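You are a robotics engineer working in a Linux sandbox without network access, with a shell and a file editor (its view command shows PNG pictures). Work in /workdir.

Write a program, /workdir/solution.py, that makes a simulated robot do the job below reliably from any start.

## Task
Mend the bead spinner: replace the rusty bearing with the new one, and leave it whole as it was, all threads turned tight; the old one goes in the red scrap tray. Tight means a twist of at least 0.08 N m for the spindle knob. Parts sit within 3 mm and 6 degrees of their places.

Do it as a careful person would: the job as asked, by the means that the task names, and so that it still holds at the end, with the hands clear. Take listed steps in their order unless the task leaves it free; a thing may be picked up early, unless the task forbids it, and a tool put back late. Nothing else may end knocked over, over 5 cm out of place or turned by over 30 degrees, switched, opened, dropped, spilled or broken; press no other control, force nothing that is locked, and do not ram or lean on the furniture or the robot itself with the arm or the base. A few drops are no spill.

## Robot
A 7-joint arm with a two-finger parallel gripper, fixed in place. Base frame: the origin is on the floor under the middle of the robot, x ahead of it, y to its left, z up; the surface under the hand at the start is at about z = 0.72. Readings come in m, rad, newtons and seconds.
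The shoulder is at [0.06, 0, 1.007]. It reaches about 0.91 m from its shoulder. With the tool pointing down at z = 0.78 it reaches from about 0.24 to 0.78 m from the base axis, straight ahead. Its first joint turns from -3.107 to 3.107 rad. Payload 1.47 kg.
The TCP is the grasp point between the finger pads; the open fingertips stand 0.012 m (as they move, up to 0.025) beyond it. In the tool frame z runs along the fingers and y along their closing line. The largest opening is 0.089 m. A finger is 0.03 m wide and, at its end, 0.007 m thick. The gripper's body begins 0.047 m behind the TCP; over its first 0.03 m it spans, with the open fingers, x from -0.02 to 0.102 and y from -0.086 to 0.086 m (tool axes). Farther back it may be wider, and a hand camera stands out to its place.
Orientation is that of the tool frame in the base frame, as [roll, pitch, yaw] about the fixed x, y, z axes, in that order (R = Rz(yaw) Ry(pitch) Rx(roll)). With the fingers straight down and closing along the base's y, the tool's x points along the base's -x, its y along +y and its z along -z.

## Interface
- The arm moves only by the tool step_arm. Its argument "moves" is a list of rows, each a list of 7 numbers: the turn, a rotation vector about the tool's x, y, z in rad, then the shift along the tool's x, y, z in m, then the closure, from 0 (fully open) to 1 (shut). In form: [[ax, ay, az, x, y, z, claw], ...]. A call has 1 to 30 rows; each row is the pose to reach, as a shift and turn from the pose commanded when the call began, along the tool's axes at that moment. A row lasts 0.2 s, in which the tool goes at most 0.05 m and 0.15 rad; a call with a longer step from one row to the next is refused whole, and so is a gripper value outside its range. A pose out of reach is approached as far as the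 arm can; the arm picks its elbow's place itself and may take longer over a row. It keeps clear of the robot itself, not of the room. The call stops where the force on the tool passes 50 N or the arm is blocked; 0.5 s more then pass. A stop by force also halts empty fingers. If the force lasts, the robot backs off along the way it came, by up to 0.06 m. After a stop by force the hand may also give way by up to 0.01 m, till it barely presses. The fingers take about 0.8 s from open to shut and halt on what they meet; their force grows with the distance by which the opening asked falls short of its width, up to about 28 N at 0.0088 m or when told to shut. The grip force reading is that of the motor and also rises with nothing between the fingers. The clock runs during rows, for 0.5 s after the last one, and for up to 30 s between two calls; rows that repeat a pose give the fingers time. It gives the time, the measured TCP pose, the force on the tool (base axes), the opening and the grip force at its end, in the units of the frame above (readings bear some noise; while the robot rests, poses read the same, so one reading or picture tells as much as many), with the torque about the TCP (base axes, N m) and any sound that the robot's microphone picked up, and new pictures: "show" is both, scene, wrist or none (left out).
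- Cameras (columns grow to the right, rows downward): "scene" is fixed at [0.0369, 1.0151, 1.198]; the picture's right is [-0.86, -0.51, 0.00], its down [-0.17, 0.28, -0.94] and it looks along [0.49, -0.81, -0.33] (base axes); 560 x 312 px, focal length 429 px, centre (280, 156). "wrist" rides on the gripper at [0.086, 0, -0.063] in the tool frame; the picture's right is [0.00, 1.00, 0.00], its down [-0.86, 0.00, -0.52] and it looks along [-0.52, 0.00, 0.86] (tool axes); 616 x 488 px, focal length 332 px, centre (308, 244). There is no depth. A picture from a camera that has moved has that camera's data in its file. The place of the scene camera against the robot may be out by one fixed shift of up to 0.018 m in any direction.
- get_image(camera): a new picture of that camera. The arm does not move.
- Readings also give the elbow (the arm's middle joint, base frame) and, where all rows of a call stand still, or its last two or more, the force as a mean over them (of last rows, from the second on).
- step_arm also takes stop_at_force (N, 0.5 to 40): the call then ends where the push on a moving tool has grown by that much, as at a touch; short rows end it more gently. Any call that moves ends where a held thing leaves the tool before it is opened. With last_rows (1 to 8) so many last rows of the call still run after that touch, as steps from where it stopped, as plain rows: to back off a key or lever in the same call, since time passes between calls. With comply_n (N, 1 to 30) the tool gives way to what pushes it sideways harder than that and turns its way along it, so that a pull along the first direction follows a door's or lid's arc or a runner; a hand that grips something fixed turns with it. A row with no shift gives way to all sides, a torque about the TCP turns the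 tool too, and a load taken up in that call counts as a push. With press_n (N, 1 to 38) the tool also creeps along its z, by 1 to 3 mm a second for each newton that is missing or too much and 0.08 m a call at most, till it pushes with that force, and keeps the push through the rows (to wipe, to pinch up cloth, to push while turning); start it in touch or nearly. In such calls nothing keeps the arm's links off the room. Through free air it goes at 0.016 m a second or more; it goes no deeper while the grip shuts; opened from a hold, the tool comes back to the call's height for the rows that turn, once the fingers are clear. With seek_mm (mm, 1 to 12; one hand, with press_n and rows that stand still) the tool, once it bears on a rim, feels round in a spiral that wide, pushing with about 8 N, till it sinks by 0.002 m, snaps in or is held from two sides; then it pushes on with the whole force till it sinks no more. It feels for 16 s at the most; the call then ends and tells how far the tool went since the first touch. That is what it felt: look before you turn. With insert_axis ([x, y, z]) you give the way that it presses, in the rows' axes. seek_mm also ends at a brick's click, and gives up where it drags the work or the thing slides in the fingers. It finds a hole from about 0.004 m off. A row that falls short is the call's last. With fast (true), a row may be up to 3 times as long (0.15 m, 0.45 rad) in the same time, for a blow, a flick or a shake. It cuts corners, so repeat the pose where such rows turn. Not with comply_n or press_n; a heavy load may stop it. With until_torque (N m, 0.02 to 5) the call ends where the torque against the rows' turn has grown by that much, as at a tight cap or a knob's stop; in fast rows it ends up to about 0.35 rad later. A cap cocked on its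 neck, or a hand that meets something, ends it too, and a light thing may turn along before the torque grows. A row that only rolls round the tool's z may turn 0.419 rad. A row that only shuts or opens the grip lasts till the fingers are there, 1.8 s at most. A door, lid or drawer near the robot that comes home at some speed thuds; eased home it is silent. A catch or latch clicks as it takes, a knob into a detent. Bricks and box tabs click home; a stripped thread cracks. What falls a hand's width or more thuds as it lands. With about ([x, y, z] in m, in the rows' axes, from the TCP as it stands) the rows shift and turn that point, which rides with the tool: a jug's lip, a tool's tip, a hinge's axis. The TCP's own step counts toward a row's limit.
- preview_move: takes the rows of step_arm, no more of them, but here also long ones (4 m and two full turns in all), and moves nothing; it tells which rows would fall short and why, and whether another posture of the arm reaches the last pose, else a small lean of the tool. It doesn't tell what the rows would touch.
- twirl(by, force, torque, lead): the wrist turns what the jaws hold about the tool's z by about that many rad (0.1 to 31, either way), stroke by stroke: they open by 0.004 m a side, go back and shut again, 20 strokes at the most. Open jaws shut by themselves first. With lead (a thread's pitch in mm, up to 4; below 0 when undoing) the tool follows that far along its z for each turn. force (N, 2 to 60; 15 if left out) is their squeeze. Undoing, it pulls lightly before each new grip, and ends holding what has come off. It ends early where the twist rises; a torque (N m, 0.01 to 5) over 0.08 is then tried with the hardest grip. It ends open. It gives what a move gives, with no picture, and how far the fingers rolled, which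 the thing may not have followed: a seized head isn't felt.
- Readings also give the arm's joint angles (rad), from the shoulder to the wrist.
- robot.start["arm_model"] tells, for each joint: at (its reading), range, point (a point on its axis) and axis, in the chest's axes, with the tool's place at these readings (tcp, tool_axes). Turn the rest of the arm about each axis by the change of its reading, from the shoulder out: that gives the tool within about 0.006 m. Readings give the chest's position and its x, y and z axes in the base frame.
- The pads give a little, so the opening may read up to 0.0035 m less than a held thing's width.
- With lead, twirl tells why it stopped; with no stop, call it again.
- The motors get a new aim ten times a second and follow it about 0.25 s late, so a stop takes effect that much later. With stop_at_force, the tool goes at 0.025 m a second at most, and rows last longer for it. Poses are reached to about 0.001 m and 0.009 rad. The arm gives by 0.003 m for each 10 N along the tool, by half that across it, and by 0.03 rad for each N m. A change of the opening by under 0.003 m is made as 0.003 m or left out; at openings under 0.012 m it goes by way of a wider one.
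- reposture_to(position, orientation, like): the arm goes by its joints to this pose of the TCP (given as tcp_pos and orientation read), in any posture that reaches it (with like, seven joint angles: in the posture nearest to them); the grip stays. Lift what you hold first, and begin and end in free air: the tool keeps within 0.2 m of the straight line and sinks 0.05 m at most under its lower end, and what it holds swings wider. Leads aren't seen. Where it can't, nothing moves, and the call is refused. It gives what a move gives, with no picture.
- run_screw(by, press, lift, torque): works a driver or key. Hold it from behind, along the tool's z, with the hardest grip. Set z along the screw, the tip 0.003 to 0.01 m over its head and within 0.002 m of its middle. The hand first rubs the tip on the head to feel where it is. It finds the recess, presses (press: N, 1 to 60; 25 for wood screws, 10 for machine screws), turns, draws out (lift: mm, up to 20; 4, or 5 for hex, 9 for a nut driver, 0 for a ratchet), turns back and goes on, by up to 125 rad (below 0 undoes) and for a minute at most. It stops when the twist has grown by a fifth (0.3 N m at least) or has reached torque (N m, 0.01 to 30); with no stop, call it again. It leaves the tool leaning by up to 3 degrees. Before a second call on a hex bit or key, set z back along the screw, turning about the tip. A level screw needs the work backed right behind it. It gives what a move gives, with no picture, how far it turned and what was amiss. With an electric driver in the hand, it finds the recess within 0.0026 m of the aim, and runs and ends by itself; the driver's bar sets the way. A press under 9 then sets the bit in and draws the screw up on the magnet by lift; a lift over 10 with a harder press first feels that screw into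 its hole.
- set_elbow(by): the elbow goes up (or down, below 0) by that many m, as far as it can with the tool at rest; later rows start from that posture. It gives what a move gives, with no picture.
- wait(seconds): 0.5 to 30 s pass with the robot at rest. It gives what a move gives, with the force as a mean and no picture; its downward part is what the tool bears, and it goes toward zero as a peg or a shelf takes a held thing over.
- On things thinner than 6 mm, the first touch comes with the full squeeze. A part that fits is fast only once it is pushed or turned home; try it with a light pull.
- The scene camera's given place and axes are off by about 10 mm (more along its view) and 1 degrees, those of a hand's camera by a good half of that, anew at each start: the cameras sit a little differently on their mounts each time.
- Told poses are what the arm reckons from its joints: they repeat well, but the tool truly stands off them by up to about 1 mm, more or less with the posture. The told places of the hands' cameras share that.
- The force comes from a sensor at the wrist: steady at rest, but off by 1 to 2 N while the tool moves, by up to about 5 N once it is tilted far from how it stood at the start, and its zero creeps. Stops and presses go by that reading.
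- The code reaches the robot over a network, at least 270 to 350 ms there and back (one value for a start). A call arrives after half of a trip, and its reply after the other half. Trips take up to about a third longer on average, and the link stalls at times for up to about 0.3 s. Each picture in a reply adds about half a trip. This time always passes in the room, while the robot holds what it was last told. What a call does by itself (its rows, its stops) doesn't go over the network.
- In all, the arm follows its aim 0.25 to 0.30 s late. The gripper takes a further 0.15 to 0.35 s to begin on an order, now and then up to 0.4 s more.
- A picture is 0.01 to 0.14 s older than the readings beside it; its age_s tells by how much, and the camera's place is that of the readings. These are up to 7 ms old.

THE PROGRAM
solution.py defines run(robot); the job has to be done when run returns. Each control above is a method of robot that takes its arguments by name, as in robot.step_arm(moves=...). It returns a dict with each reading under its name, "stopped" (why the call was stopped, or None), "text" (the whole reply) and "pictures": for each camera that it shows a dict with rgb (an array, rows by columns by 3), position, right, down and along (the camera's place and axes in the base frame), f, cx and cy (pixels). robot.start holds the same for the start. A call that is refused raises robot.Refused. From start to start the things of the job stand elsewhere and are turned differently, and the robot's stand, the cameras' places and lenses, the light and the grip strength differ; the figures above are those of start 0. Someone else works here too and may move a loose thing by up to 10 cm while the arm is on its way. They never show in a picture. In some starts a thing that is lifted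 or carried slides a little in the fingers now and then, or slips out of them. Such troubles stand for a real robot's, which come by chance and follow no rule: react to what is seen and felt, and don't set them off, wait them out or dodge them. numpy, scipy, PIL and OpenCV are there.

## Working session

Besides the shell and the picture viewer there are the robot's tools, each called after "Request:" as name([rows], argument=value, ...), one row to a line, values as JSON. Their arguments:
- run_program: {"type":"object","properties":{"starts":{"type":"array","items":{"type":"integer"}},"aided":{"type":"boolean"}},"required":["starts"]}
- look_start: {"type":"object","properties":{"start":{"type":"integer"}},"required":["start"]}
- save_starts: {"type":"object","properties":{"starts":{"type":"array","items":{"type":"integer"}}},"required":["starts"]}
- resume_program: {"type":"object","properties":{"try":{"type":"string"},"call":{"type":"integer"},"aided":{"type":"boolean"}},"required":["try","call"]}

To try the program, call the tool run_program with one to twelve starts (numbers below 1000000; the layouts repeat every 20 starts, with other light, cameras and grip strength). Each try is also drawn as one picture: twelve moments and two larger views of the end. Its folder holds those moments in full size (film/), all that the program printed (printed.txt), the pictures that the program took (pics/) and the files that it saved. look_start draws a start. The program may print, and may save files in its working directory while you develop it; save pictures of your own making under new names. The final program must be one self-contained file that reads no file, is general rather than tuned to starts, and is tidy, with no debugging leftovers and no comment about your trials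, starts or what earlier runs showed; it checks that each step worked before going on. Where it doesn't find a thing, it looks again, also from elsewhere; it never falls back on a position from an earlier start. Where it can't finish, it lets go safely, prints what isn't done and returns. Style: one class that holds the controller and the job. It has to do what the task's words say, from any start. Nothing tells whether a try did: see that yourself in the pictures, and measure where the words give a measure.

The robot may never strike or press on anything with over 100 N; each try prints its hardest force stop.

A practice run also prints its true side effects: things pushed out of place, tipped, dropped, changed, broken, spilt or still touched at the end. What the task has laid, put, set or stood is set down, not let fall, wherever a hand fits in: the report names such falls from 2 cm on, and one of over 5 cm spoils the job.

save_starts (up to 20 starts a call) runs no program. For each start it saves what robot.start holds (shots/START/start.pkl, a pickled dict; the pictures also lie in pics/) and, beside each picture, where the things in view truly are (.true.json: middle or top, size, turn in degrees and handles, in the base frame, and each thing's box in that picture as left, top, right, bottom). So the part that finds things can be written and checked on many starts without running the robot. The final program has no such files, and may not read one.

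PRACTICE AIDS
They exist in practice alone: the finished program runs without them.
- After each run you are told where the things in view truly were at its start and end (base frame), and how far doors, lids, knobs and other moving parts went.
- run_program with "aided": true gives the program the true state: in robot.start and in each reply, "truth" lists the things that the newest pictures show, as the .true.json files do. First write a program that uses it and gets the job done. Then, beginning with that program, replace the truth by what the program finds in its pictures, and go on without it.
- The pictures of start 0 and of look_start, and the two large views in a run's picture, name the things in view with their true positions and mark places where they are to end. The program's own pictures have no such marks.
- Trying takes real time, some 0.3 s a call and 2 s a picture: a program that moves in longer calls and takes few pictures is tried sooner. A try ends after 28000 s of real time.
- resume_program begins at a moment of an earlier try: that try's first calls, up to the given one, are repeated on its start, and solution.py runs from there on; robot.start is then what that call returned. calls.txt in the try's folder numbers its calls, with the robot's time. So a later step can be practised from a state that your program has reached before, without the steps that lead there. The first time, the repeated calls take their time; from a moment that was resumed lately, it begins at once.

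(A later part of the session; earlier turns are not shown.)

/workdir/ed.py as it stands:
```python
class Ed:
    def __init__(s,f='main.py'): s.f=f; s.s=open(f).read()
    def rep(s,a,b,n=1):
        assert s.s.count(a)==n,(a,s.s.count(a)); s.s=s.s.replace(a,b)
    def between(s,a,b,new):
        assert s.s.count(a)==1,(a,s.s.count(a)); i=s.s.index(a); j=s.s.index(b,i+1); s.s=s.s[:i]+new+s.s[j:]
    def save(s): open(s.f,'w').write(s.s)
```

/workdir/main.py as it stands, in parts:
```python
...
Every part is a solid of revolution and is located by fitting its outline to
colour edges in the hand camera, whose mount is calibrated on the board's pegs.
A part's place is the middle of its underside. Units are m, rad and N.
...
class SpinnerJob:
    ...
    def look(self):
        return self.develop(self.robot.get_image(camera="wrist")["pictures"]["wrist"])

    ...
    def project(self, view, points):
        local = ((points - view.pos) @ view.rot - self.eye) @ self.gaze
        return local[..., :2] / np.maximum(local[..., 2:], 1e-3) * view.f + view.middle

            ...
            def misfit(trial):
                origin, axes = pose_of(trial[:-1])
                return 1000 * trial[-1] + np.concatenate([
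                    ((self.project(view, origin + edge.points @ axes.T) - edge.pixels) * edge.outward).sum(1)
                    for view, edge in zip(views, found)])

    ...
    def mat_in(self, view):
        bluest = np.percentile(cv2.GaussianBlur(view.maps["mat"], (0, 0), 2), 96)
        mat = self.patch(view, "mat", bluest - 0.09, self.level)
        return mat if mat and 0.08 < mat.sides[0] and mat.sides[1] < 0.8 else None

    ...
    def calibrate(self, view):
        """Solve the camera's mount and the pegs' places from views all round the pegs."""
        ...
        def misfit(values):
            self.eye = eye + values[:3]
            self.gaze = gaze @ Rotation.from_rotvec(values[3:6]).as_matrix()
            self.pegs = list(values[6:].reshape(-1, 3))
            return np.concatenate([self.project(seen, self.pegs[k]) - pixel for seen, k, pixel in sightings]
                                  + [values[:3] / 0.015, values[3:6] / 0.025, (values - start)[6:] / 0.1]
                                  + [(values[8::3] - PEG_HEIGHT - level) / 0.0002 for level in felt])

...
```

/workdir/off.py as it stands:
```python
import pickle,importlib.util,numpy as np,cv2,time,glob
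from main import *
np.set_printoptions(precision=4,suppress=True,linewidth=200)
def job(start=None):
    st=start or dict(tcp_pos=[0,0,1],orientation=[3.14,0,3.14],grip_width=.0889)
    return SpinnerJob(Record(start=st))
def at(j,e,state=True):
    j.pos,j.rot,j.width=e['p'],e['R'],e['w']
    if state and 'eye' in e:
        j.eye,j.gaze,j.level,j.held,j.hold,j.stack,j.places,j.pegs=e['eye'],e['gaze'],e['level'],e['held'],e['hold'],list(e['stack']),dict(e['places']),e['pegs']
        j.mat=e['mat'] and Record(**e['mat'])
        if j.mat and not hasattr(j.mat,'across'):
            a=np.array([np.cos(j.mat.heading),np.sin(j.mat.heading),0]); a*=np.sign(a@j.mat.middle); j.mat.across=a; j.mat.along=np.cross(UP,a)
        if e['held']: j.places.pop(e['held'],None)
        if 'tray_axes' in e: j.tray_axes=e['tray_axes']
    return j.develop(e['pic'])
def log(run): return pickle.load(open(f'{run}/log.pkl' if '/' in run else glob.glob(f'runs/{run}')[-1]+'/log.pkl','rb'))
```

View /workdir/v/a.png

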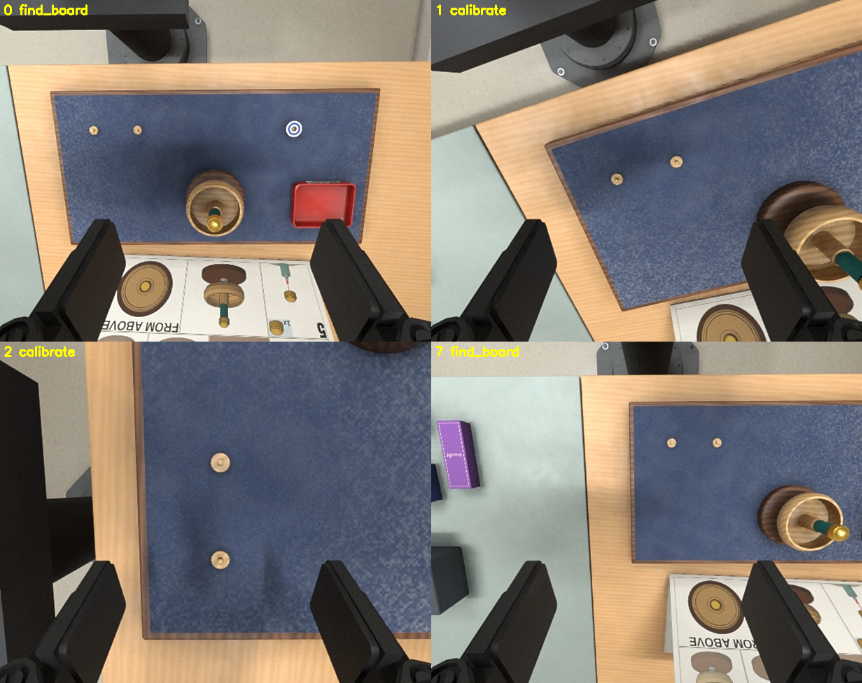

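```bash
cd /workdir && export OMP_NUM_THREADS=1; cat > t12.py <<'E'
from off import *
import sys
def replay(r,verbose=False):
    L=log(r); k=[i for i,e in enumerate(L) if e['name']=='calibrate'][0]
    j=job(); v=at(j,L[k-1],False); j.mat=j.mat_in(v); j.pegs=list(L[k]['pegs']); it=iter(L[k:k+6])
    j.move=lambda *a,**kw:None
    j.look=lambda:at(j,next(it),False)
    j.touch_mat=lambda s:[.744]
    import main; ls=main.least_squares; rec=[]
    def f(fun,x0,**kw):
        r=ls(fun,x0,**kw)
        if len(x0)==12: rec.append(r.fun)
        return r
    main.least_squares=f; ok=j.calibrate(v); main.least_squares=ls
    e=rec[5]; print(r[5:],ok,(len(e)-12)//2,'rms %.2f'%np.sqrt(np.mean(e**2)),'max %.1f'%np.abs(e).max(),end='; ' if not verbose else '\n')
    if verbose: print(e.round(1))
replay('runs/023_start57',True)
for r in sorted(glob.glob('runs/02[0-9]_*')): replay(r)
E
python3 t12.py | sed 's/_start/-/g; s/True //g'; sed 's/  */ /g' runs/023_start58/full.txt | tail -12 | cut -c1-150
```

```text
023-57 False 14 rms 2.46 max 15.0
[  0.1   0.   -0.    0.   -0.3   0.2  -0.1   0.3   0.1  -0.4  -0.1  -0.1  -0.1   0.2  -0.2   0.5   0.3  -0.1   0.1   0.5  -0.3  -0.2  -0.4   0.1  -0.1  -0.    3.8 -15.   -0.2   0.   -0.1  -0.   -0.3
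   0.3   0.   -0.    0.    0.   -0.    0. ]
020-28 14 rms 0.17 max 0.5; 020-29 14 rms 0.13 max 0.4; 020-30 14 rms 0.15 max 0.4; 020-31 False 8 rms 0.16 max 0.4; 020-32 14 rms 0.19 max 0.5; 020-33 14 rms 0.21 max 0.7; 020-34 14 rms 0.15 max 0.4; 020-35 14 rms 0.15 max 0.3; 020-36 14 rms 0.17 max 0.3; 020-37 14 rms 0.15 max 0.4; 020-38 14 rms 0.32 max 0.9; 020-39 14 rms 0.16 max 0.6; 021-40 14 rms 0.24 max 0.7; 021-41 14 rms 0.09 max 0.2; 021-42 14 rms 0.16 max 0.6; 021-43 14 rms 0.14 max 0.4; 021-44 14 rms 0.12 max 0.3; 021-45 14 rms 0.17 max 0.6; 021-46 14 rms 0.14 max 0.4; 021-47 14 rms 0.26 max 0.7; 021-48 14 rms 0.22 max 0.7; 021-49 14 rms 0.17 max 0.6; 022-50 14 rms 0.12 max 0.3; 022-52 14 rms 0.21 max 0.6; 022-53 14 rms 0.13 max 0.5; 022-55 14 rms 0.13 max 0.6; 023-56 14 rms 0.15 max 0.6; 023-57 False 14 rms 2.46 max 15.0; 023-58 14 rms 0.14 max 0.3; 023-59 14 rms 0.22 max 0.5; 023-60 14 rms 0.20 max 0.5; 023-61 14 rms 0.20 max 0.5; 023-62 14 rms 0.20 max 0.6; 023-63 14 rms 0.15 max 0.4; 023-64 14 rms 0.10 max 0.3; 023-65 14 rms 0.10 max 0.3; 023-66 14 rms 0.16 max 0.6; 023-67 14 rms 0.19 max 0.5;  642.8 #215 HOLD knob true-believed [0.5 0.8 0.3] tilt 0 z 0.869 w 0.0329
 642.8 #215 rolled 19.373 z 0.8876 w 0.0329 T [0.04, -0.11, -0.01]
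 650.0 #220 pic 32 detect foot 0.01 [0.4843 0.3133 0.7441] err [ 0.3 -0.7 0.1] cpu 0.0 q [ 0.3 0.3 0.4 1.9 -0.1 1. -0.8]
 650.0 #220 > clamp knob
 716.3 #225 HOLD knob true-believed [ 0.3 0.5 -0.7] tilt 0 z 0.867 w 0.0329
 716.3 #225 stop the twist at the wrist rose to the torque asked for z 0.8842 F [-0.4, 0.0, 0.4]
 716.3 #225 rolled 15.359 z 0.8842 w 0.0329 T [0.0, -0.06, -0.01]
 722.7 #230 pic 33 detect foot 0.01 [0.4845 0.3135 0.7441] err [0.5 0.5 0.1] cpu 0.0 q [ 0.3 0.3 0.4 1.9 -0.1 1. -0.9]
 722.7 #230 > clamp knob
 730.3 #234 > tighten
 731.3 #235 HOLD knob true-believed [-0.5 -0.5 -0.3] tilt 0 z 0.867 w 0.0215
 740.8 #243 X END press2 recove0
```

```bash
cd /workdir && export OMP_NUM_THREADS=1; python3 - <<'E'
from ed import Ed
e=Ed()
e.rep('''            error = misfit(least_squares(misfit, start, x_scale=0.01, loss="soft_l1").x)
        if len(sightings) < 11 or np.sqrt(np.mean(error ** 2)) > 1.2:
            return False
''','''            misfit(least_squares(misfit, start, x_scale=0.01, loss="soft_l1").x)
        sightings = [(seen, k, pixel) for seen, k, pixel in sightings
                     if np.linalg.norm(self.project(seen, self.pegs[k]) - pixel) < 2.0]
        if len(sightings) < 11:
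            return False
''')
e.rep('''        start = np.r_[np.zeros(6), np.ravel(self.pegs)]

        felt = []
''','''        start, felt = np.r_[np.zeros(6), np.ravel(self.pegs)], []
''')
e.rep('''        mat = self.mat_in(self.develop(self.robot.start["pictures"]["wrist"]))
''','''        mat = self.mat_in(self.look())
''')
e.rep('''    def look(self):
        return self.develop(self.robot.get_image(camera="wrist")["pictures"]["wrist"])

    def develop(self, picture):
''','''    def look(self):
        return self.develop(self.robot.get_image(camera="wrist")["pictures"]["wrist"])

    def develop(self, picture):
        """A view: the picture's colour maps, with the hand's present pose."""
''')
e.save()
E
python3 t12.py | grep -o "False[^;]*" ; awk 'length>120' main.py; python3 - <<'E'
import re,ast
s=open('/workdir/main.py').read(); t=ast.parse(s)
names=[n.name for n in ast.walk(t) if isinstance(n,ast.FunctionDef)]+[x.id for n in t.body if isinstance(n,ast.Assign) for x in n.targets]
print([n for n in names if len(re.findall(r'\b'+n+r'\b',s))<2], len(s.split('\n')))
E
cp main.py solution.py; cp main.py main_024.py
```

```text
False 8 rms 0.16 max 0.4
['__init__'] 1075
```

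Request:
run_program(starts=[68,69,70,71,72,73,74,75,76,77,78,79], aided=false)

```text
start 68: the program ran to its end; ended at 734 s after 242 calls; force stops 0; side effects: none; picture: runs/024_start68/film.png
truly, at the start (base frame, m): new bearing middle [0.355, 0.404, 0.753], turned -90.0 degrees; spinner bowl middle [0.485, 0.264, 0.806], turned -90.0 degrees; twirl grip middle [0.485, 0.264, 0.842], turned -90.0 degrees; spindle knob middle [0.485, 0.264, 0.867], turned -90.0 degrees; red scrap tray top [0.495, 0.464, 0.748], turned 90.0 degrees
truly, at the end (base frame, m): spinner bowl middle [0.486, 0.264, 0.806], turned -90.0 degrees; twirl grip middle [0.485, 0.264, 0.842], turned -78.0 degrees; spindle knob middle [0.485, 0.264, 0.867], turned -69.0 degrees; rusty bearing middle [0.498, 0.465, 0.753], turned -86.0 degrees; red scrap tray top [0.495, 0.464, 0.748], turned 90.0 degrees; spinner foot middle [0.485, 0.264, 0.806], turned -90.0 degrees; bead spinner project board middle [0.435, 0.264, 0.737], turned -90.0 degrees; red scrap tray middle [0.495, 0.464, 0.756], turned -90.0 degrees; bead spinner leaflet middle [0.747, 0.261, 0.853], turned -95.0 degrees
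The spinner is mended.

start 69: the program ran to its end; ended at 740 s after 244 calls; force stops 0; side effects: none; picture: runs/024_start69/film.png
truly, at the start (base frame, m): new bearing middle [0.405, 0.404, 0.753], turned -90.0 degrees; spinner bowl middle [0.535, 0.264, 0.806], turned -90.0 degrees; twirl grip middle [0.535, 0.264, 0.842], turned -90.0 degrees; spindle knob middle [0.535, 0.264, 0.867], turned -90.0 degrees; red scrap tray top [0.545, 0.464, 0.748], turned 90.0 degrees; spinner foot middle [0.535, 0.264, 0.806], turned -90.0 degrees; bead spinner project board middle [0.485, 0.264, 0.737], turned -90.0 degrees
truly, at the end (base frame, m): spinner bowl middle [0.535, 0.264, 0.806], turned -90.0 degrees; twirl grip middle [0.535, 0.264, 0.842], turned -89.0 degrees; spindle knob middle [0.535, 0.264, 0.867], turned 143.0 degrees; rusty bearing middle [0.546, 0.464, 0.753], turned -74.0 degrees; red scrap tray top [0.545, 0.464, 0.748], turned 90.0 degrees; spinner foot middle [0.535, 0.264, 0.806], turned -90.0 degrees; bead spinner project board middle [0.485, 0.264, 0.737], turned -90.0 degrees; red scrap tray middle [0.545, 0.464, 0.756], turned -90.0 degrees; bead spinner leaflet middle [0.792, 0.331, 0.853], turned -89.0 degrees
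The spinner is mended.

start 70: the program ran to its end; ended at 919 s after 334 calls; force stops 0; side effects: none; picture: runs/024_start70/film.png
truly, at the start (base frame, m): new bearing middle [0.305, 0.304, 0.753], turned -90.0 degrees; spinner bowl middle [0.435, 0.164, 0.806], turned -90.0 degrees; twirl grip middle [0.435, 0.164, 0.842], turned -90.0 degrees; spindle knob middle [0.435, 0.164, 0.867], turned -90.0 degrees; red scrap tray top [0.445, 0.364, 0.748], turned 90.0 degrees; spinner foot middle [0.435, 0.164, 0.806], turned -90.0 degrees; red scrap tray middle [0.445, 0.364, 0.756], turned -90.0 degrees; bead spinner project board middle [0.385, 0.164, 0.737], turned -90.0 degrees; bead spinner leaflet middle [0.692, 0.242, 0.853], turned -89.0 degrees
truly, at the end (base frame, m): spinner bowl middle [0.434, 0.164, 0.806], turned -90.0 degrees; twirl grip middle [0.434, 0.164, 0.842], turned -90.0 degrees; spindle knob middle [0.434, 0.164, 0.867], turned 55.0 degrees; rusty bearing middle [0.446, 0.364, 0.753], turned -59.0 degrees; red scrap tray top [0.445, 0.364, 0.748], turned 90.0 degrees; spinner foot middle [0.434, 0.164, 0.806], turned -90.0 degrees; bead spinner project board middle [0.385, 0.164, 0.737], turned -90.0 degrees; red scrap tray middle [0.445, 0.364, 0.756], turned -90.0 degrees; bead spinner leaflet middle [0.692, 0.242, 0.853], turned -89.0 degrees
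The spinner is mended.

start 71: the program ran to its end; ended at 866 s after 313 calls; force stops 0; side effects: none; picture: runs/024_start71/film.png
truly, at the start (base frame, m): new bearing middle [0.305, 0.304, 0.753], turned -90.0 degrees; spinner bowl middle [0.435, 0.164, 0.806], turned -90.0 degrees; twirl grip middle [0.435, 0.164, 0.842], turned -90.0 degrees; spindle knob middle [0.435, 0.164, 0.867], turned -90.0 degrees; red scrap tray top [0.445, 0.364, 0.748], turned 90.0 degrees; spinner foot middle [0.435, 0.164, 0.806], turned -90.0 degrees; bead spinner project board middle [0.385, 0.164, 0.737], turned -90.0 degrees; bead spinner leaflet middle [0.698, 0.157, 0.853], turned -86.0 degrees; red scrap tray middle [0.445, 0.364, 0.756], turned -90.0 degrees
truly, at the end (base frame, m): spinner bowl middle [0.434, 0.163, 0.806], turned -91.0 degrees; twirl grip middle [0.434, 0.163, 0.842], turned -101.0 degrees; spindle knob middle [0.434, 0.163, 0.867], turned -93.0 degrees; rusty bearing middle [0.447, 0.365, 0.753], turned -58.0 degrees; red scrap tray top [0.445, 0.364, 0.748], turned 90.0 degrees; spinner foot middle [0.434, 0.163, 0.806], turned -92.0 degrees; bead spinner project board middle [0.385, 0.164, 0.737], turned -90.0 degrees; red scrap tray middle [0.445, 0.364, 0.756], turned -90.0 degrees; bead spinner leaflet middle [0.698, 0.157, 0.853], turned -86.0 degrees
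The spinner is mended.

start 72: the program ran to its end; ended at 765 s after 244 calls; force stops 0; side effects: none; picture: runs/024_start72/film.png
truly, at the start (base frame, m): new bearing middle [0.405, 0.454, 0.753], turned -90.0 degrees; spinner bowl middle [0.535, 0.314, 0.806], turned -90.0 degrees; twirl grip middle [0.535, 0.314, 0.842], turned -90.0 degrees; spindle knob middle [0.535, 0.314, 0.867], turned -90.0 degrees; red scrap tray top [0.545, 0.514, 0.748], turned 90.0 degrees; spinner foot middle [0.535, 0.314, 0.806], turned -90.0 degrees; bead spinner project board middle [0.485, 0.314, 0.737], turned -90.0 degrees; red scrap tray middle [0.545, 0.514, 0.756], turned -90.0 degrees
truly, at the end (base frame, m): spinner bowl middle [0.535, 0.314, 0.806], turned -90.0 degrees; twirl grip middle [0.535, 0.314, 0.842], turned -91.0 degrees; spindle knob middle [0.535, 0.314, 0.867], turned -37.0 degrees; rusty bearing middle [0.546, 0.514, 0.753], turned -53.0 degrees; red scrap tray top [0.545, 0.514, 0.748], turned 90.0 degrees; spinner foot middle [0.535, 0.314, 0.806], turned -90.0 degrees; bead spinner project board middle [0.485, 0.314, 0.737], turned -90.0 degrees; bead spinner leaflet middle [0.781, 0.302, 0.853], turned -91.0 degrees; red scrap tray middle [0.545, 0.514, 0.756], turned -90.0 degrees
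The spinner is mended.

start 73: the program ran to its end; ended at 716 s after 237 calls; force stops 0; side effects: none; picture: runs/024_start73/film.png
truly, at the start (base frame, m): new bearing middle [0.355, 0.404, 0.753], turned -90.0 degrees; spinner bowl middle [0.485, 0.264, 0.806], turned -90.0 degrees; twirl grip middle [0.485, 0.264, 0.842], turned -90.0 degrees; spindle knob middle [0.485, 0.264, 0.867], turned -90.0 degrees; red scrap tray top [0.495, 0.464, 0.748], turned 90.0 degrees
truly, at the end (base frame, m): spinner bowl middle [0.485, 0.264, 0.806], turned -90.0 degrees; twirl grip middle [0.485, 0.264, 0.842], turned -90.0 degrees; spindle knob middle [0.485, 0.264, 0.867], turned -70.0 degrees; rusty bearing middle [0.495, 0.465, 0.753], turned -53.0 degrees; red scrap tray top [0.495, 0.464, 0.748], turned 90.0 degrees; spinner foot middle [0.485, 0.264, 0.806], turned -90.0 degrees; bead spinner project board middle [0.435, 0.264, 0.737], turned -90.0 degrees; bead spinner leaflet middle [0.743, 0.277, 0.853], turned -90.0 degrees; red scrap tray middle [0.495, 0.464, 0.756], turned -90.0 degrees
The spinner is mended.

start 74: the program ran to its end; ended at 736 s after 237 calls; force stops 0; side effects: none; picture: runs/024_start74/film.png
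truly, at the start (base frame, m): new bearing middle [0.305, 0.304, 0.753], turned -90.0 degrees; spinner bowl middle [0.435, 0.164, 0.806], turned -90.0 degrees; twirl grip middle [0.435, 0.164, 0.842], turned -90.0 degrees; spindle knob middle [0.435, 0.164, 0.867], turned -90.0 degrees; spinner foot middle [0.435, 0.164, 0.806], turned -90.0 degrees; bead spinner project board middle [0.385, 0.164, 0.737], turned -90.0 degrees
truly, at the end (base frame, m): spinner bowl middle [0.435, 0.164, 0.806], turned -91.0 degrees; twirl grip middle [0.435, 0.164, 0.842], turned -90.0 degrees; spindle knob middle [0.435, 0.164, 0.867], turned -107.0 degrees; rusty bearing middle [0.447, 0.365, 0.753], turned -58.0 degrees; spinner foot middle [0.435, 0.164, 0.806], turned -90.0 degrees; bead spinner project board middle [0.385, 0.164, 0.737], turned -90.0 degrees; red scrap tray middle [0.445, 0.364, 0.756], turned -90.0 degrees; bead spinner leaflet middle [0.717, 0.296, 0.853], turned -104.0 degrees
The spinner is mended.

start 75: the program ran to its end; ended at 753 s after 243 calls; force stops 0; side effects: none; picture: runs/024_start75/film.png
truly, at the start (base frame, m): new bearing middle [0.355, 0.404, 0.753], turned -90.0 degrees; spinner bowl middle [0.485, 0.264, 0.806], turned -90.0 degrees; twirl grip middle [0.485, 0.264, 0.842], turned -90.0 degrees; spindle knob middle [0.485, 0.264, 0.867], turned -90.0 degrees; red scrap tray top [0.495, 0.464, 0.748], turned 90.0 degrees; spinner foot middle [0.485, 0.264, 0.806], turned -90.0 degrees; bead spinner project board middle [0.435, 0.264, 0.737], turned -90.0 degrees; red scrap tray middle [0.495, 0.464, 0.756], turned -90.0 degrees
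truly, at the end (base frame, m): spinner bowl middle [0.485, 0.264, 0.806], turned -90.0 degrees; twirl grip middle [0.485, 0.264, 0.842], turned -96.0 degrees; spindle knob middle [0.485, 0.264, 0.867], turned -70.0 degrees; rusty bearing middle [0.494, 0.464, 0.753], turned -86.0 degrees; red scrap tray top [0.495, 0.464, 0.748], turned 90.0 degrees; spinner foot middle [0.485, 0.264, 0.806], turned -90.0 degrees; bead spinner project board middle [0.435, 0.264, 0.737], turned -90.0 degrees; bead spinner leaflet middle [0.733, 0.273, 0.853], turned -84.0 degrees; red scrap tray middle [0.495, 0.464, 0.756], turned -90.0 degrees
The spinner is mended.

start 76: the program ran to its end; ended at 728 s after 242 calls; force stops 0; side effects: none; picture: runs/024_start76/film.png
truly, at the start (base frame, m): new bearing middle [0.355, 0.404, 0.753], turned -90.0 degrees; spinner bowl middle [0.485, 0.264, 0.806], turned -90.0 degrees; twirl grip middle [0.485, 0.264, 0.842], turned -90.0 degrees; spindle knob middle [0.485, 0.264, 0.867], turned -90.0 degrees; red scrap tray top [0.495, 0.464, 0.748], turned 90.0 degrees; spinner foot middle [0.485, 0.264, 0.806], turned -90.0 degrees; red scrap tray middle [0.495, 0.464, 0.756], turned -90.0 degrees; bead spinner project board middle [0.435, 0.264, 0.737], turned -90.0 degrees
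truly, at the end (base frame, m): spinner bowl middle [0.486, 0.265, 0.806], turned -92.0 degrees; twirl grip middle [0.486, 0.265, 0.842], turned -92.0 degrees; spindle knob middle [0.485, 0.265, 0.867], turned -72.0 degrees; rusty bearing middle [0.497, 0.464, 0.753], turned -76.0 degrees; red scrap tray top [0.495, 0.464, 0.748], turned 90.0 degrees; spinner foot middle [0.485, 0.265, 0.806], turned -92.0 degrees; bead spinner project board middle [0.435, 0.264, 0.737], turned -90.0 degrees; red scrap tray middle [0.495, 0.464, 0.756], turned -90.0 degrees; bead spinner leaflet middle [0.752, 0.237, 0.853], turned -88.0 degrees
The spinner is mended.

start 77: the program ran to its end; ended at 731 s after 236 calls; force stops 0; side effects: none; picture: runs/024_start77/film.png
truly, at the start (base frame, m): new bearing middle [0.355, 0.404, 0.753], turned -90.0 degrees; spinner bowl middle [0.485, 0.264, 0.806], turned -90.0 degrees; twirl grip middle [0.485, 0.264, 0.842], turned -90.0 degrees; spindle knob middle [0.485, 0.264, 0.867], turned -90.0 degrees; red scrap tray top [0.495, 0.464, 0.748], turned 90.0 degrees; bead spinner project board middle [0.435, 0.264, 0.737], turned -90.0 degrees; spinner foot middle [0.485, 0.264, 0.806], turned -90.0 degrees
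truly, at the end (base frame, m): spinner bowl middle [0.485, 0.264, 0.806], turned -87.0 degrees; twirl grip middle [0.485, 0.264, 0.842], turned -91.0 degrees; spindle knob middle [0.485, 0.264, 0.867], turned -122.0 degrees; rusty bearing middle [0.495, 0.465, 0.753], turned -82.0 degrees; red scrap tray top [0.495, 0.464, 0.748], turned 90.0 degrees; spinner foot middle [0.485, 0.264, 0.806], turned -90.0 degrees; bead spinner project board middle [0.435, 0.264, 0.737], turned -90.0 degrees; bead spinner leaflet middle [0.72, 0.252, 0.853], turned -93.0 degrees; red scrap tray middle [0.495, 0.464, 0.756], turned -90.0 degrees
The spinner is mended.

start 78: the program ran to its end; ended at 935 s after 343 calls; force stops 0; side effects: none; picture: runs/024_start78/film.png
truly, at the start (base frame, m): new bearing middle [0.355, 0.454, 0.753], turned -90.0 degrees; spinner bowl middle [0.485, 0.314, 0.806], turned -90.0 degrees; twirl grip middle [0.485, 0.314, 0.842], turned -90.0 degrees; spindle knob middle [0.485, 0.314, 0.867], turned -90.0 degrees; red scrap tray top [0.495, 0.514, 0.748], turned 90.0 degrees
truly, at the end (base frame, m): spinner bowl middle [0.485, 0.314, 0.806], turned -85.0 degrees; twirl grip middle [0.485, 0.314, 0.842], turned -138.0 degrees; spindle knob middle [0.485, 0.314, 0.867], turned -74.0 degrees; rusty bearing middle [0.496, 0.515, 0.753], turned -77.0 degrees; red scrap tray top [0.495, 0.514, 0.748], turned 90.0 degrees; spinner foot middle [0.485, 0.314, 0.806], turned -90.0 degrees; bead spinner project board middle [0.435, 0.314, 0.737], turned -90.0 degrees; red scrap tray middle [0.495, 0.514, 0.756], turned -90.0 degrees; bead spinner leaflet middle [0.772, 0.364, 0.853], turned -94.0 degrees
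The spinner is mended.

start 79: the program ran to its end; ended at 728 s after 234 calls; force stops 0; side effects: none; picture: runs/024_start79/film.png
truly, at the start (base frame, m): new bearing middle [0.355, 0.404, 0.753], turned -90.0 degrees; spinner bowl middle [0.485, 0.264, 0.806], turned -90.0 degrees; twirl grip middle [0.485, 0.264, 0.842], turned -90.0 degrees; spindle knob middle [0.485, 0.264, 0.867], turned -90.0 degrees; red scrap tray top [0.495, 0.464, 0.748], turned 90.0 degrees; spinner foot middle [0.485, 0.264, 0.806], turned -90.0 degrees; bead spinner project board middle [0.435, 0.264, 0.737], turned -90.0 degrees; red scrap tray middle [0.495, 0.464, 0.756], turned -90.0 degrees
truly, at the end (base frame, m): spinner bowl middle [0.484, 0.264, 0.806], turned -90.0 degrees; twirl grip middle [0.485, 0.264, 0.842], turned -91.0 degrees; spindle knob middle [0.485, 0.264, 0.867], turned -66.0 degrees; rusty bearing middle [0.495, 0.465, 0.753], turned -76.0 degrees; red scrap tray top [0.495, 0.464, 0.748], turned 90.0 degrees; spinner foot middle [0.485, 0.264, 0.806], turned -90.0 degrees; bead spinner project board middle [0.435, 0.264, 0.737], turned -90.0 degrees; red scrap tray middle [0.495, 0.464, 0.756], turned -90.0 degrees; bead spinner leaflet middle [0.761, 0.394, 0.853], turned -108.0 degrees
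The spinner is mended.
```

```bash
cd /workdir; cmp main.py solution.py && echo same; ls runs | tail -15; for s in 70 71 78; do echo == $s; ls runs/024_start$s; cat runs/024_start$s/printed.txt; wc -l runs/024_start$s/calls.txt; done
```

```text
same
023_start65
023_start66
023_start67
024_start68
024_start69
024_start70
024_start71
024_start72
024_start73
024_start74
024_start75
024_start76
024_start77
024_start78
024_start79
== 70
calls.txt
film
film.png
pics
printed.txt
solution.py
The spinner is mended.
334 runs/024_start70/calls.txt
== 71
calls.txt
film
film.png
pics
printed.txt
solution.py
The spinner is mended.
313 runs/024_start71/calls.txt
== 78
calls.txt
film
film.png
pics
printed.txt
solution.py
The spinner is mended.
343 runs/024_start78/calls.txt
```

```bash
cd /workdir; sed -n 1,400p solution.py
```

```text
"""Mend the bead spinner: strip the spindle, swap the bearing, build it up again.

Every part is a solid of revolution and is located by fitting its outline to
colour edges in the hand camera, whose mount is calibrated on the board's pegs.
A part's place is the middle of its underside. Units are m, rad and N.
"""
import contextlib
import math
from types import SimpleNamespace as Record

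import cv2
import numpy as np
from scipy.ndimage import gaussian_filter1d, map_coordinates
from scipy.optimize import differential_evolution, least_squares
from scipy.spatial.transform import Rotation

UP = np.array([0.0, 0.0, 1.0])
SHOULDER = np.array([0.06, 0.0, 1.007])
TABLE = 0.72
OPENING = 0.0889
FINGERTIP = 0.025          # beyond the TCP, with the jaws nearly shut
WORK_YAW = -math.pi / 2    # the camera then looks along the board
LEAN = 0.56                # lets the spindle pass the palm while a bearing is held
BACK_LEAN = -1.13          # as far as the hand may lean the other way, close to the mat
SIDES = ((0.3, 0.0), (-1.0, -0.45), (-1.7, 0.0), (-1.7, -1.0))    # yaw and lean for views all round
SLIDE = 0.015              # how far a part may have slid in the fingers and still be held

BOARD_HEIGHT = 0.024
PEG_HEIGHT = 0.004
FOOT_HEIGHT = 0.016
BOWL_FLOOR = 0.005
TRAY_FLOOR = 0.004
SPINDLE_HEIGHT = 0.124
THREAD_ANGLE = 12 * math.pi
THREAD_PITCH = 0.001
START_TURN = 2.4
TIGHT = 0.08

# Boxes round one half of the hand in the tool's axes; the fingers' y counts from the pad.
FINGER = [((-0.015, 0.0, -0.01), (0.015, 0.0075, FINGERTIP)), ((-0.018, 0.0, -0.047), (0.018, 0.026, -0.01))]
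PALM = [((-0.02, -0.1, -0.08), (0.11, 0.08, -0.047)), ((-0.05, -0.1, -0.3), (0.11, 0.05, -0.08))]

# outline: (radius, height) pairs of its silhouette; colour: the map in which that stands out;
# body: the same for its upper surface; width: where the jaws take it, at the height grip;
# hang: its underside from the TCP (towards the camera, down) at the hand's usual lean;
# seat: its height on the spindle; parking: its spot from the mat's middle (across, along).
BEARING = dict(outline=[(0.0112, 0.011)],
               body=[(0.0, 0.011), (0.014, 0.011), (0.014, 0.0)], radius=0.014, height=0.011,
               width=0.028, grip=0.0055, hang=(-0.003, 0.0277), lean=LEAN, tilts=(0, 15, 32),
               seat=0.03, parking=(-0.07, -0.05))
THINGS = {
    "peg": Record(outline=[(0.0078, 0.0)], colour="bright", radius=0.008,
                  body=[(0.0, 0.006), (0.003, 0.006), (0.008, 0.0)]),
    "foot": Record(outline=[(0.0551, 0.0), (0.0559, 0.007), (0.0559, 0.014), (0.0547, 0.0152)],
                   colour="warm", radius=0.056, seat=0.0,
                   body=[(0.0, SPINDLE_HEIGHT), (0.004, SPINDLE_HEIGHT), (0.004, 0.03), (0.008, 0.03),
                         (0.008, FOOT_HEIGHT), (0.056, FOOT_HEIGHT), (0.056, 0.0)]),
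    "tray": Record(outline=[(0.01, 0.0), (0.01, 0.024)], colour="red", radius=0.065, height=0.024,
                   body=[(0.01, 0.024), (0.01, 0.0)], half=np.array([0.0425, 0.055])),
    "knob": Record(outline=[(0.011, 0.0), (0.011, 0.012), (0.0075, 0.015), (0.003, 0.017)], colour="gold",
                   body=[(0.0, 0.017), (0.0075, 0.015), (0.011, 0.012), (0.011, 0.0)], radius=0.011, height=0.017,
                   width=0.022, grip=0.006, hang=(0.0, 0.0265), lean=0.0, tilts=(0, 90, 127, 150, 180),
                   seat=0.114, parking=(-0.005, 0.24)),
    "sleeve": Record(outline=[(0.008, 0.0), (0.009, 0.001), (0.009, 0.029), (0.008, 0.03)], colour="green",
                     body=[(0.0, 0.03), (0.009, 0.03), (0.009, 0.0)], radius=0.009, height=0.03,
                     width=0.018, grip=0.015, hang=(0.0, 0.035), lean=0.0, tilts=(0, 30, 60, 90),
                     seat=0.083, parking=(0.08, 0.24)),
    "bowl": Record(outline=[(0.025, 0.0), (0.0406, 0.003), (0.0468, 0.012), (0.0485, 0.024), (0.0451, 0.031)],
                   colour="warm", radius=0.0485, height=0.042,
                   body=[(0.0, 0.042), (0.011, 0.042), (0.011, BOWL_FLOOR), (0.038, BOWL_FLOOR), (0.041, 0.009),
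                         (0.041, 0.031), (0.0485, 0.03), (0.0485, -0.025)],
                   width=0.022, grip=0.033, hang=(0.0, 0.048), lean=0.0, tilts=(0, 12, 25),
                   seat=0.041, parking=(0.03, 0.145)),
    "old bearing": Record(colour="dull", **BEARING),
    "new bearing": Record(colour="blue", **BEARING),
}


class SpinnerJob:
    """The arm's controller, the camera's geometry and the job itself."""

    def __init__(self, robot):
        self.robot = robot
        self.claw = 0.0
        self.eye = np.array([0.086, 0.0, -0.063])
        self.gaze = Rotation.from_euler("xyz", [-0.544, 0.0, math.pi / 2]).as_matrix()
        self.level = TABLE + BOARD_HEIGHT
        self.mat = None
        self.tray_axes = np.eye(3)
        self.pegs = []
        self.places = {}
        self.stack = ["old bearing", "bowl", "sleeve", "knob"]
        self.undone = 0.0
        self.unseen = 0
        self.leads = []
        self.held = None
        self.hold = np.zeros(3)
        self.gripped = 0.0
        self.note(robot.start)

    # ------------------------------------------------------------------ arm

    def note(self, reply):
        self.reply = reply
        self.pos = np.array(reply["tcp_pos"])
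        self.rot = Rotation.from_euler("xyz", reply["orientation"]).as_matrix()
        self.width = reply["grip_width"]
        self.stopped = reply.get("stopped")

    @staticmethod
    def attitude(yaw, lean=0.0):
        """Fingers down, leaning so that the camera's side is the low one."""
        return Rotation.from_euler("yz", [-lean, yaw]).as_matrix() @ np.diag([-1.0, 1.0, -1.0])

    @staticmethod
    def bearing_of(point):
        return math.atan2(point[1] - SHOULDER[1], point[0] - SHOULDER[0])

    def send(self, rows, **guards):
        """Run rows of turn and shift; raises InterruptedError if the held part leaves the hand."""
        moves = [[float(v) for v in (*row, self.claw)] for row in rows]
        self.note(self.robot.step_arm(moves=moves, **guards))
        if self.held and (self.width < self.gripped - 0.006 or "left the tool" in (self.stopped or "")):
            raise InterruptedError("the %s slipped out of the fingers" % self.held)

    def move(self, pos, rot=None, step=0.04, rest=1, **guards):
        """Go straight to a pose; False if the arm was stopped on the way."""
        rot = self.rot if rot is None else rot
        for _ in range(12):
            shift = self.rot.T @ (pos - self.pos)
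            turn = Rotation.from_matrix(self.rot.T @ rot).as_rotvec()
            count = math.ceil(max(np.linalg.norm(shift) / step, np.linalg.norm(turn) / 0.13, 1))
            rows = [np.r_[turn, shift] * k / count for k in range(1, min(count, 30 - rest) + 1)]
            self.send(rows + rows[-1:] * rest, **guards)
            if self.stopped or len(rows) == count:
                break
        return not self.stopped

    def feel(self, pos, rot=None, force=5.0, step=0.004):
        """Creep to a pose; True if a touch stopped the hand."""
        return not self.move(pos, rot, step=step, rest=0, stop_at_force=force)

    def descend(self, height, rot, beyond=0.006):
        """Creep down to a height and a little beyond, slowly at the last; True at a touch."""
        goal = np.r_[self.pos[:2], height]
        if self.pos[2] > height + 0.007 and self.feel(goal + 0.006 * UP, rot):
            return True
        return self.feel(goal - beyond * UP, rot, force=3.5, step=0.0015)

    def press(self, rows, **guards):
        """Bear straight down for so many rows."""
        self.send([np.zeros(6)] * rows, press_n=6, insert_axis=(self.rot.T @ -UP).tolist(), **guards)

    def roll(self, angle, step=0.35, **guards):
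        count = max(1, math.ceil(abs(angle) / step))
        self.send([[0, 0, angle * k / count, 0, 0, 0] for k in range(1, count + 1)], **guards)

    def unwind(self):
        """Roll the wrist back to where it has the working yaw."""
        self.roll(self.bearing_of(self.pos) - math.pi - WORK_YAW - self.reply["joint angles"][6])

    def jaws(self, width):
        self.claw = 1.0 - width / OPENING
        self.send([np.zeros(6)])

    def holding(self, name):
        return -0.005 < self.width - THINGS[name].width < 0.003

    def travel(self, pos, rot):
        """Go to a pose by way of a height at which hand and load clear the spinner."""
        if np.linalg.norm((pos - self.pos)[:2]) > 0.008 or np.trace(self.rot.T @ rot) < 2.99:
            hang = max(0.03, -(self.rot @ self.hold)[2] if self.held else 0.0)
            safe = self.level + SPINDLE_HEIGHT + 0.018 + hang
            if self.pos[2] < safe - 0.004:
                self.move(np.r_[self.pos[:2], safe], step=0.02, rest=0)
            self.move(np.r_[pos[:2], max(pos[2], safe)], rot, step=0.03)
        if np.linalg.norm(pos - self.pos) > 0.0005:
            self.move(pos, rot, step=0.02)
        if np.linalg.norm(pos - self.pos) > 0.01:
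            raise RuntimeError("the arm could not get to %s" % pos.round(3))

    def vantage(self, target, rot, distance):
        """Where the TCP is when the camera looks at the target from that far."""
        return target - rot @ (self.eye + self.gaze[:, 2] * distance)

    def lowest(self, rot):
        """The TCP's height when the fingertips are just clear of the mat."""
        return self.level + 0.001 - FINGERTIP * rot[2, 2] + FINGER[0][1][0] * abs(rot[2, 0])

    def obstacles(self, *ignore):
        """Points on all else that is on the board, and on a fence along its far side."""
        things = [*self.places.items(), *(("peg", peg) for peg in self.pegs)]
        if "foot" not in ignore:
            things += [(name, self.seat(name)) for name in self.stack]
        fence = self.mat.middle + (self.square(0.3, 0.015) + (self.mat.sides[0] / 2 + 0.045) * UP) @ np.array(
            [self.mat.along, UP, self.mat.across])
        return np.concatenate([fence] + [place + self.surface(name) for name, place in things if name not in ignore])

    @staticmethod
    def clearance(pos, rot, opening, points):
        """Least gap between points and the hand at a pose; it also runs out at the ends of the arm's reach."""
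        local = (points - pos) @ rot
        local[:, 1] = np.abs(local[:, 1])
        stretch = np.linalg.norm(pos - 0.247 * rot[:, 2] - SHOULDER)
        gaps = [0.68 - stretch, stretch - 0.29]
        for boxes, shifted in ((PALM, local), (FINGER, local - [0.0, opening / 2, 0.0])):
            gaps += [np.maximum(low - shifted, shifted - high).max(axis=1).min() for low, high in boxes]
        return min(gaps)

    def grasp(self, name, place, rot):
        """Where the TCP is when it takes an upright part at that place."""
        ahead, down = THINGS[name].hang
        pos = place - ahead * np.cross(rot[:, 1], -UP) + down * UP
        return np.r_[pos[:2], max(pos[2], self.lowest(rot))]

    def best_attitude(self, name, place, *ignore):
        """The hand's attitude for an upright part at that place, and the clearance that it leaves."""
        part, points = THINGS[name], self.obstacles(name, *ignore)
        usual = self.bearing_of(place) - math.pi / 2 if part.lean else WORK_YAW
        options = []
        for turn in 0.2 * np.arange(-9, 7):
            rot = self.attitude(min(usual + turn, self.bearing_of(place) - 0.2), part.lean)
            gap = self.clearance(self.grasp(name, place, rot), rot, part.width + 0.018, points)
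            options.append((min(gap, 0.012) - 0.002 * abs(turn), rot, gap))
        return max(options, key=lambda option: option[0])[1:]

    # --------------------------------------------------------------- camera

    def look(self):
        return self.develop(self.robot.get_image(camera="wrist")["pictures"]["wrist"])

    def develop(self, picture):
        """A view: the picture's colour maps, with the hand's present pose."""
        red, green, blue = np.moveaxis(picture["rgb"].astype(np.float32), 2, 0)
        maps = {"bright": red / 200,
                "warm": (red - blue) / (red + blue + 20),
                "blue": (blue - red) / 200,
                "green": (2 * green - red - blue) / (red + green + blue + 20),
                "red": (red - green) / (red + green + 20),
                "mat": (blue - green) / (blue + green + 20)}
        maps["gold"] = -maps["mat"] - np.abs(maps["red"] - 0.07)
        maps["dull"] = -0.5 * maps["warm"] - 0.4 * np.log(red + 10)
        return Record(pos=self.pos, rot=self.rot, width=self.width, maps=maps, f=picture["f"],
                      middle=np.array([picture["cx"], picture["cy"]]) - 0.5,
                      size=np.array(red.shape[::-1]), held=self.held, hold=self.hold)

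    def project(self, view, points):
        local = ((points - view.pos) @ view.rot - self.eye) @ self.gaze
        return local[..., :2] / np.maximum(local[..., 2:], 1e-3) * view.f + view.middle

    def on_plane(self, view, pixels, height):
        flat = (pixels - view.middle) / view.f
        rays = np.c_[flat, np.ones(len(flat))] @ (view.rot @ self.gaze).T
        origin = view.pos + view.rot @ self.eye
        return origin + rays * (height - origin[2]) / np.minimum(rays[:, 2:], -0.05)

    @staticmethod
    def sample(image, pixels):
        return map_coordinates(image, [pixels[..., 1], pixels[..., 0]], order=1, mode="nearest")

    @staticmethod
    def revolve(outline):
        angles = np.linspace(0, 2 * math.pi, 72, endpoint=False)
        return np.concatenate([np.c_[r * np.cos(angles), r * np.sin(angles), np.full(72, z)]
                               for r, z in outline])

    def surface(self, name):
        """Points all over a thing's body, in its own frame."""
        body = np.array(THINGS[name].body)
        along = np.r_[0, np.cumsum(np.linalg.norm(np.diff(body, axis=0), axis=1))]
        stops = np.union1d(along, np.arange(0, along[-1], 0.005))
        points = self.revolve(zip(*(np.interp(stops, along, column) for column in body.T)))
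        if name != "tray":
            return points[::2]
        points[:, :2] *= THINGS[name].half / np.linalg.norm(points[:, :2], 10, axis=1, keepdims=True)
        return points @ self.tray_axes.T

    @staticmethod
    def square(span, cell):
        """A level grid of offsets."""
        ticks = np.arange(-span, span + cell / 2, cell)
        return np.stack(np.meshgrid(ticks, ticks, [0.0]), -1).reshape(-1, 3)

    def contour(self, view, points, origin, axes, count=None):
        """Evenly spaced points, in the solid's own frame, on its silhouette in the view."""
        pixels = self.project(view, origin + points @ axes.T)
        ring = cv2.convexHull(pixels.astype(np.float32), returnPoints=False)[:, 0]
        ring = np.r_[ring, ring[0]]
        along = np.r_[0, np.cumsum(np.linalg.norm(np.diff(pixels[ring], axis=0), axis=1))]
        stops = np.linspace(0, along[-1], count or int(np.clip(along[-1] / 3, 32, 150)), endpoint=False)
        return np.stack([np.interp(stops, along, column) for column in points[ring].T], axis=1)

    def hand_covers(self, view):
        """Silhouettes of the fingers and of what they hold."""
        gap = view.width / 2
        finger = np.array([(x, y, z) for x in (-0.016, 0.016) for y, z in
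                           ((gap, FINGERTIP), (gap + 0.011, FINGERTIP), (gap, -0.04), (gap + 0.03, -0.04))])
        solids = [view.pos + (finger * [1, side, 1]) @ view.rot.T for side in (-1, 1)]
        if view.held:
            part = THINGS[view.held]
            solids.append(view.pos + view.rot @ view.hold + self.revolve(
                [(part.radius + 0.002, z) for z in (0.0, part.height)]))
        return [cv2.convexHull(self.project(view, solid).astype(np.float32)) for solid in solids]

    def in_sight(self, view, points):
        """Which points the spinner does not hide from the camera."""
        rays = view.pos + view.rot @ self.eye - points
        lines = points[:, None] + rays[:, None] / rays[:, None, 2:] * np.arange(0.006, 0.13, 0.004)[:, None]
        off_axis = np.linalg.norm((lines - self.places["foot"])[..., :2], axis=-1)
        tops = [np.interp(off_axis, *np.transpose(THINGS[name].body), right=-1.0) + self.seat(name)[2]
                for name in ["foot", *self.stack]]
        return (lines[..., 2] > np.max(tops, axis=0)).all(axis=1)

    def edges(self, view, solids, name, pose, reach):
        """The strongest colour edge within reach of each visible point of the silhouette."""
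        origin, axes = pose
        rims = [self.contour(view, solid, origin, axes) for solid in solids]
        drawn = [self.project(view, origin + rim @ axes.T) for rim in rims]
        hand = self.hand_covers(view)
        kept = []
        for rim, pixels in zip(rims, drawn):
            covers = hand + [other.astype(np.float32) for other in drawn if other is not pixels]
            along = np.roll(pixels, -1, axis=0) - np.roll(pixels, 1, axis=0)
            along /= np.linalg.norm(along, axis=1, keepdims=True) + 1e-9
            free = np.array([all(cv2.pointPolygonTest(c, (float(x), float(y)), True) < -3 for c in covers)
                             for x, y in pixels])
            free &= (pixels > 4).all(axis=1) & (pixels < view.size - 5).all(axis=1)
            if name != "foot" and "foot" in self.places:
                free &= self.in_sight(view, origin + rim @ axes.T)
            kept.append((rim[free], pixels[free], along[free]))
        points, pixels, along = map(np.concatenate, zip(*kept))
        outward = along[:, ::-1] * [1, -1]
        offsets = np.arange(-reach - 3, reach + 3.01, 0.5)
        lines = pixels[:, None] + outward[:, None] * offsets[:, None]
        image = view.maps[THINGS[name].colour]
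        profile = sum(self.sample(image, lines + k * along[:, None]) for k in (-1, 0, 1)) / 3
        fall = -2 * gaussian_filter1d(profile, 2, axis=1, order=1)
        peak = fall[:, 6:-6].argmax(axis=1) + 6
        before, top, after = (fall[np.arange(len(peak)), peak + k] for k in (-1, 0, 1))
        nudge = np.clip(0.5 * (before - after) / np.minimum(before - 2 * top + after, -1e-9), -1, 1)
        return Record(points=points, outward=outward, weight=np.clip(top / 0.04, 0, 1),
                      pixels=pixels + outward * (offsets[peak] + nudge / 2)[:, None],
                      share=len(points) / sum(map(len, rims)))

    def fit(self, views, name, solids, pose_of, guess, reach):
        """Refine pose parameters until the silhouette lies on the edges in all the views.

        The score is the share of the visible silhouette that has an edge under it."""
        values, score = np.r_[guess, 0.0], 0.0
        for window in (reach, max(reach / 2, 3), 2.5):
            found = [self.edges(view, solids, name, pose_of(values[:-1]), window) for view in views]
            if np.mean([edge.share for edge in found]) < 0.25:
                break
            weight = np.concatenate([edge.weight for edge in found])

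            def misfit(trial):
                origin, axes = pose_of(trial[:-1])
                return 1000 * trial[-1] + np.concatenate([
                    ((self.project(view, origin + edge.points @ axes.T) - edge.pixels) * edge.outward).sum(1)
                    for view, edge in zip(views, found)])

            values = least_squares(lambda trial: np.r_[misfit(trial) * weight, 1000 * trial[-1]], values,
                                   loss="cauchy", f_scale=window / 4, x_scale=0.001, max_nfev=20).x
        else:
            score = np.mean((np.abs(misfit(values)) < 1.2) & (weight > 0.4))
        origin, axes = pose_of(values[:-1])
        return Record(origin=origin, axes=axes, score=score, swell=1000 * values[-1])

    def fit_upright(self, view, name, near, reach):
        """Fit a thing that stands upright at a known height."""
        return self.fit([view], name, self.solids_of(name), lambda xy: (np.r_[xy, near[2]], np.eye(3)), near[:2], reach)

    def solids_of(self, name):
        solids = [self.revolve(THINGS[name].outline)]
        if name == "foot" and "bowl" in self.stack:
            solids.append(self.revolve(THINGS["bowl"].outline) + THINGS["bowl"].seat * UP)
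        return solids

    def votes(self, view, name, places, axes):
        """How well the thing's silhouette stands out in its colour at each of the places."""
        rim = self.contour(view, np.concatenate(self.solids_of(name)), places.mean(axis=0), axes, 16)
        pixels = self.project(view, places[:, None] + rim @ axes.T)
        middle = pixels.mean(axis=1, keepdims=True)
        image = cv2.GaussianBlur(view.maps[THINGS[name].colour], (0, 0), 1.0)
        inner, outer = (self.sample(image, middle + k * (pixels - middle)) for k in (0.82, 1.14))
        contrast = np.tanh((inner - outer) / 0.2)
        return np.minimum(contrast, np.roll(contrast, 8, axis=1)).mean(axis=1) / 2 + contrast.mean(axis=1) / 2

    def hints(self, view, name, grid):
        """The votes and places, out of a grid, where the colours suggest that thing and no other is known."""
        radius, hints = THINGS[name].radius, []
        pegs = [] if name in ("peg", "new bearing") else [("peg", peg) for peg in self.pegs]
        taken = [(place, THINGS[other].radius) for other, place in [*self.places.items(), *pegs]
                 if other != name and THINGS[other].radius < 0.02]
        pixels = self.project(view, grid)
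        grid = grid[(pixels > 0).all(axis=1) & (pixels < view.size).all(axis=1)]
        votes = self.votes(view, name, grid, np.eye(3)) if len(grid) else np.zeros(1)
        while votes.max() > 0.15 and len(hints) < 5:
            best = grid[votes.argmax()]
            if all(np.linalg.norm((best - place)[:2]) > size for place, size in taken):
```

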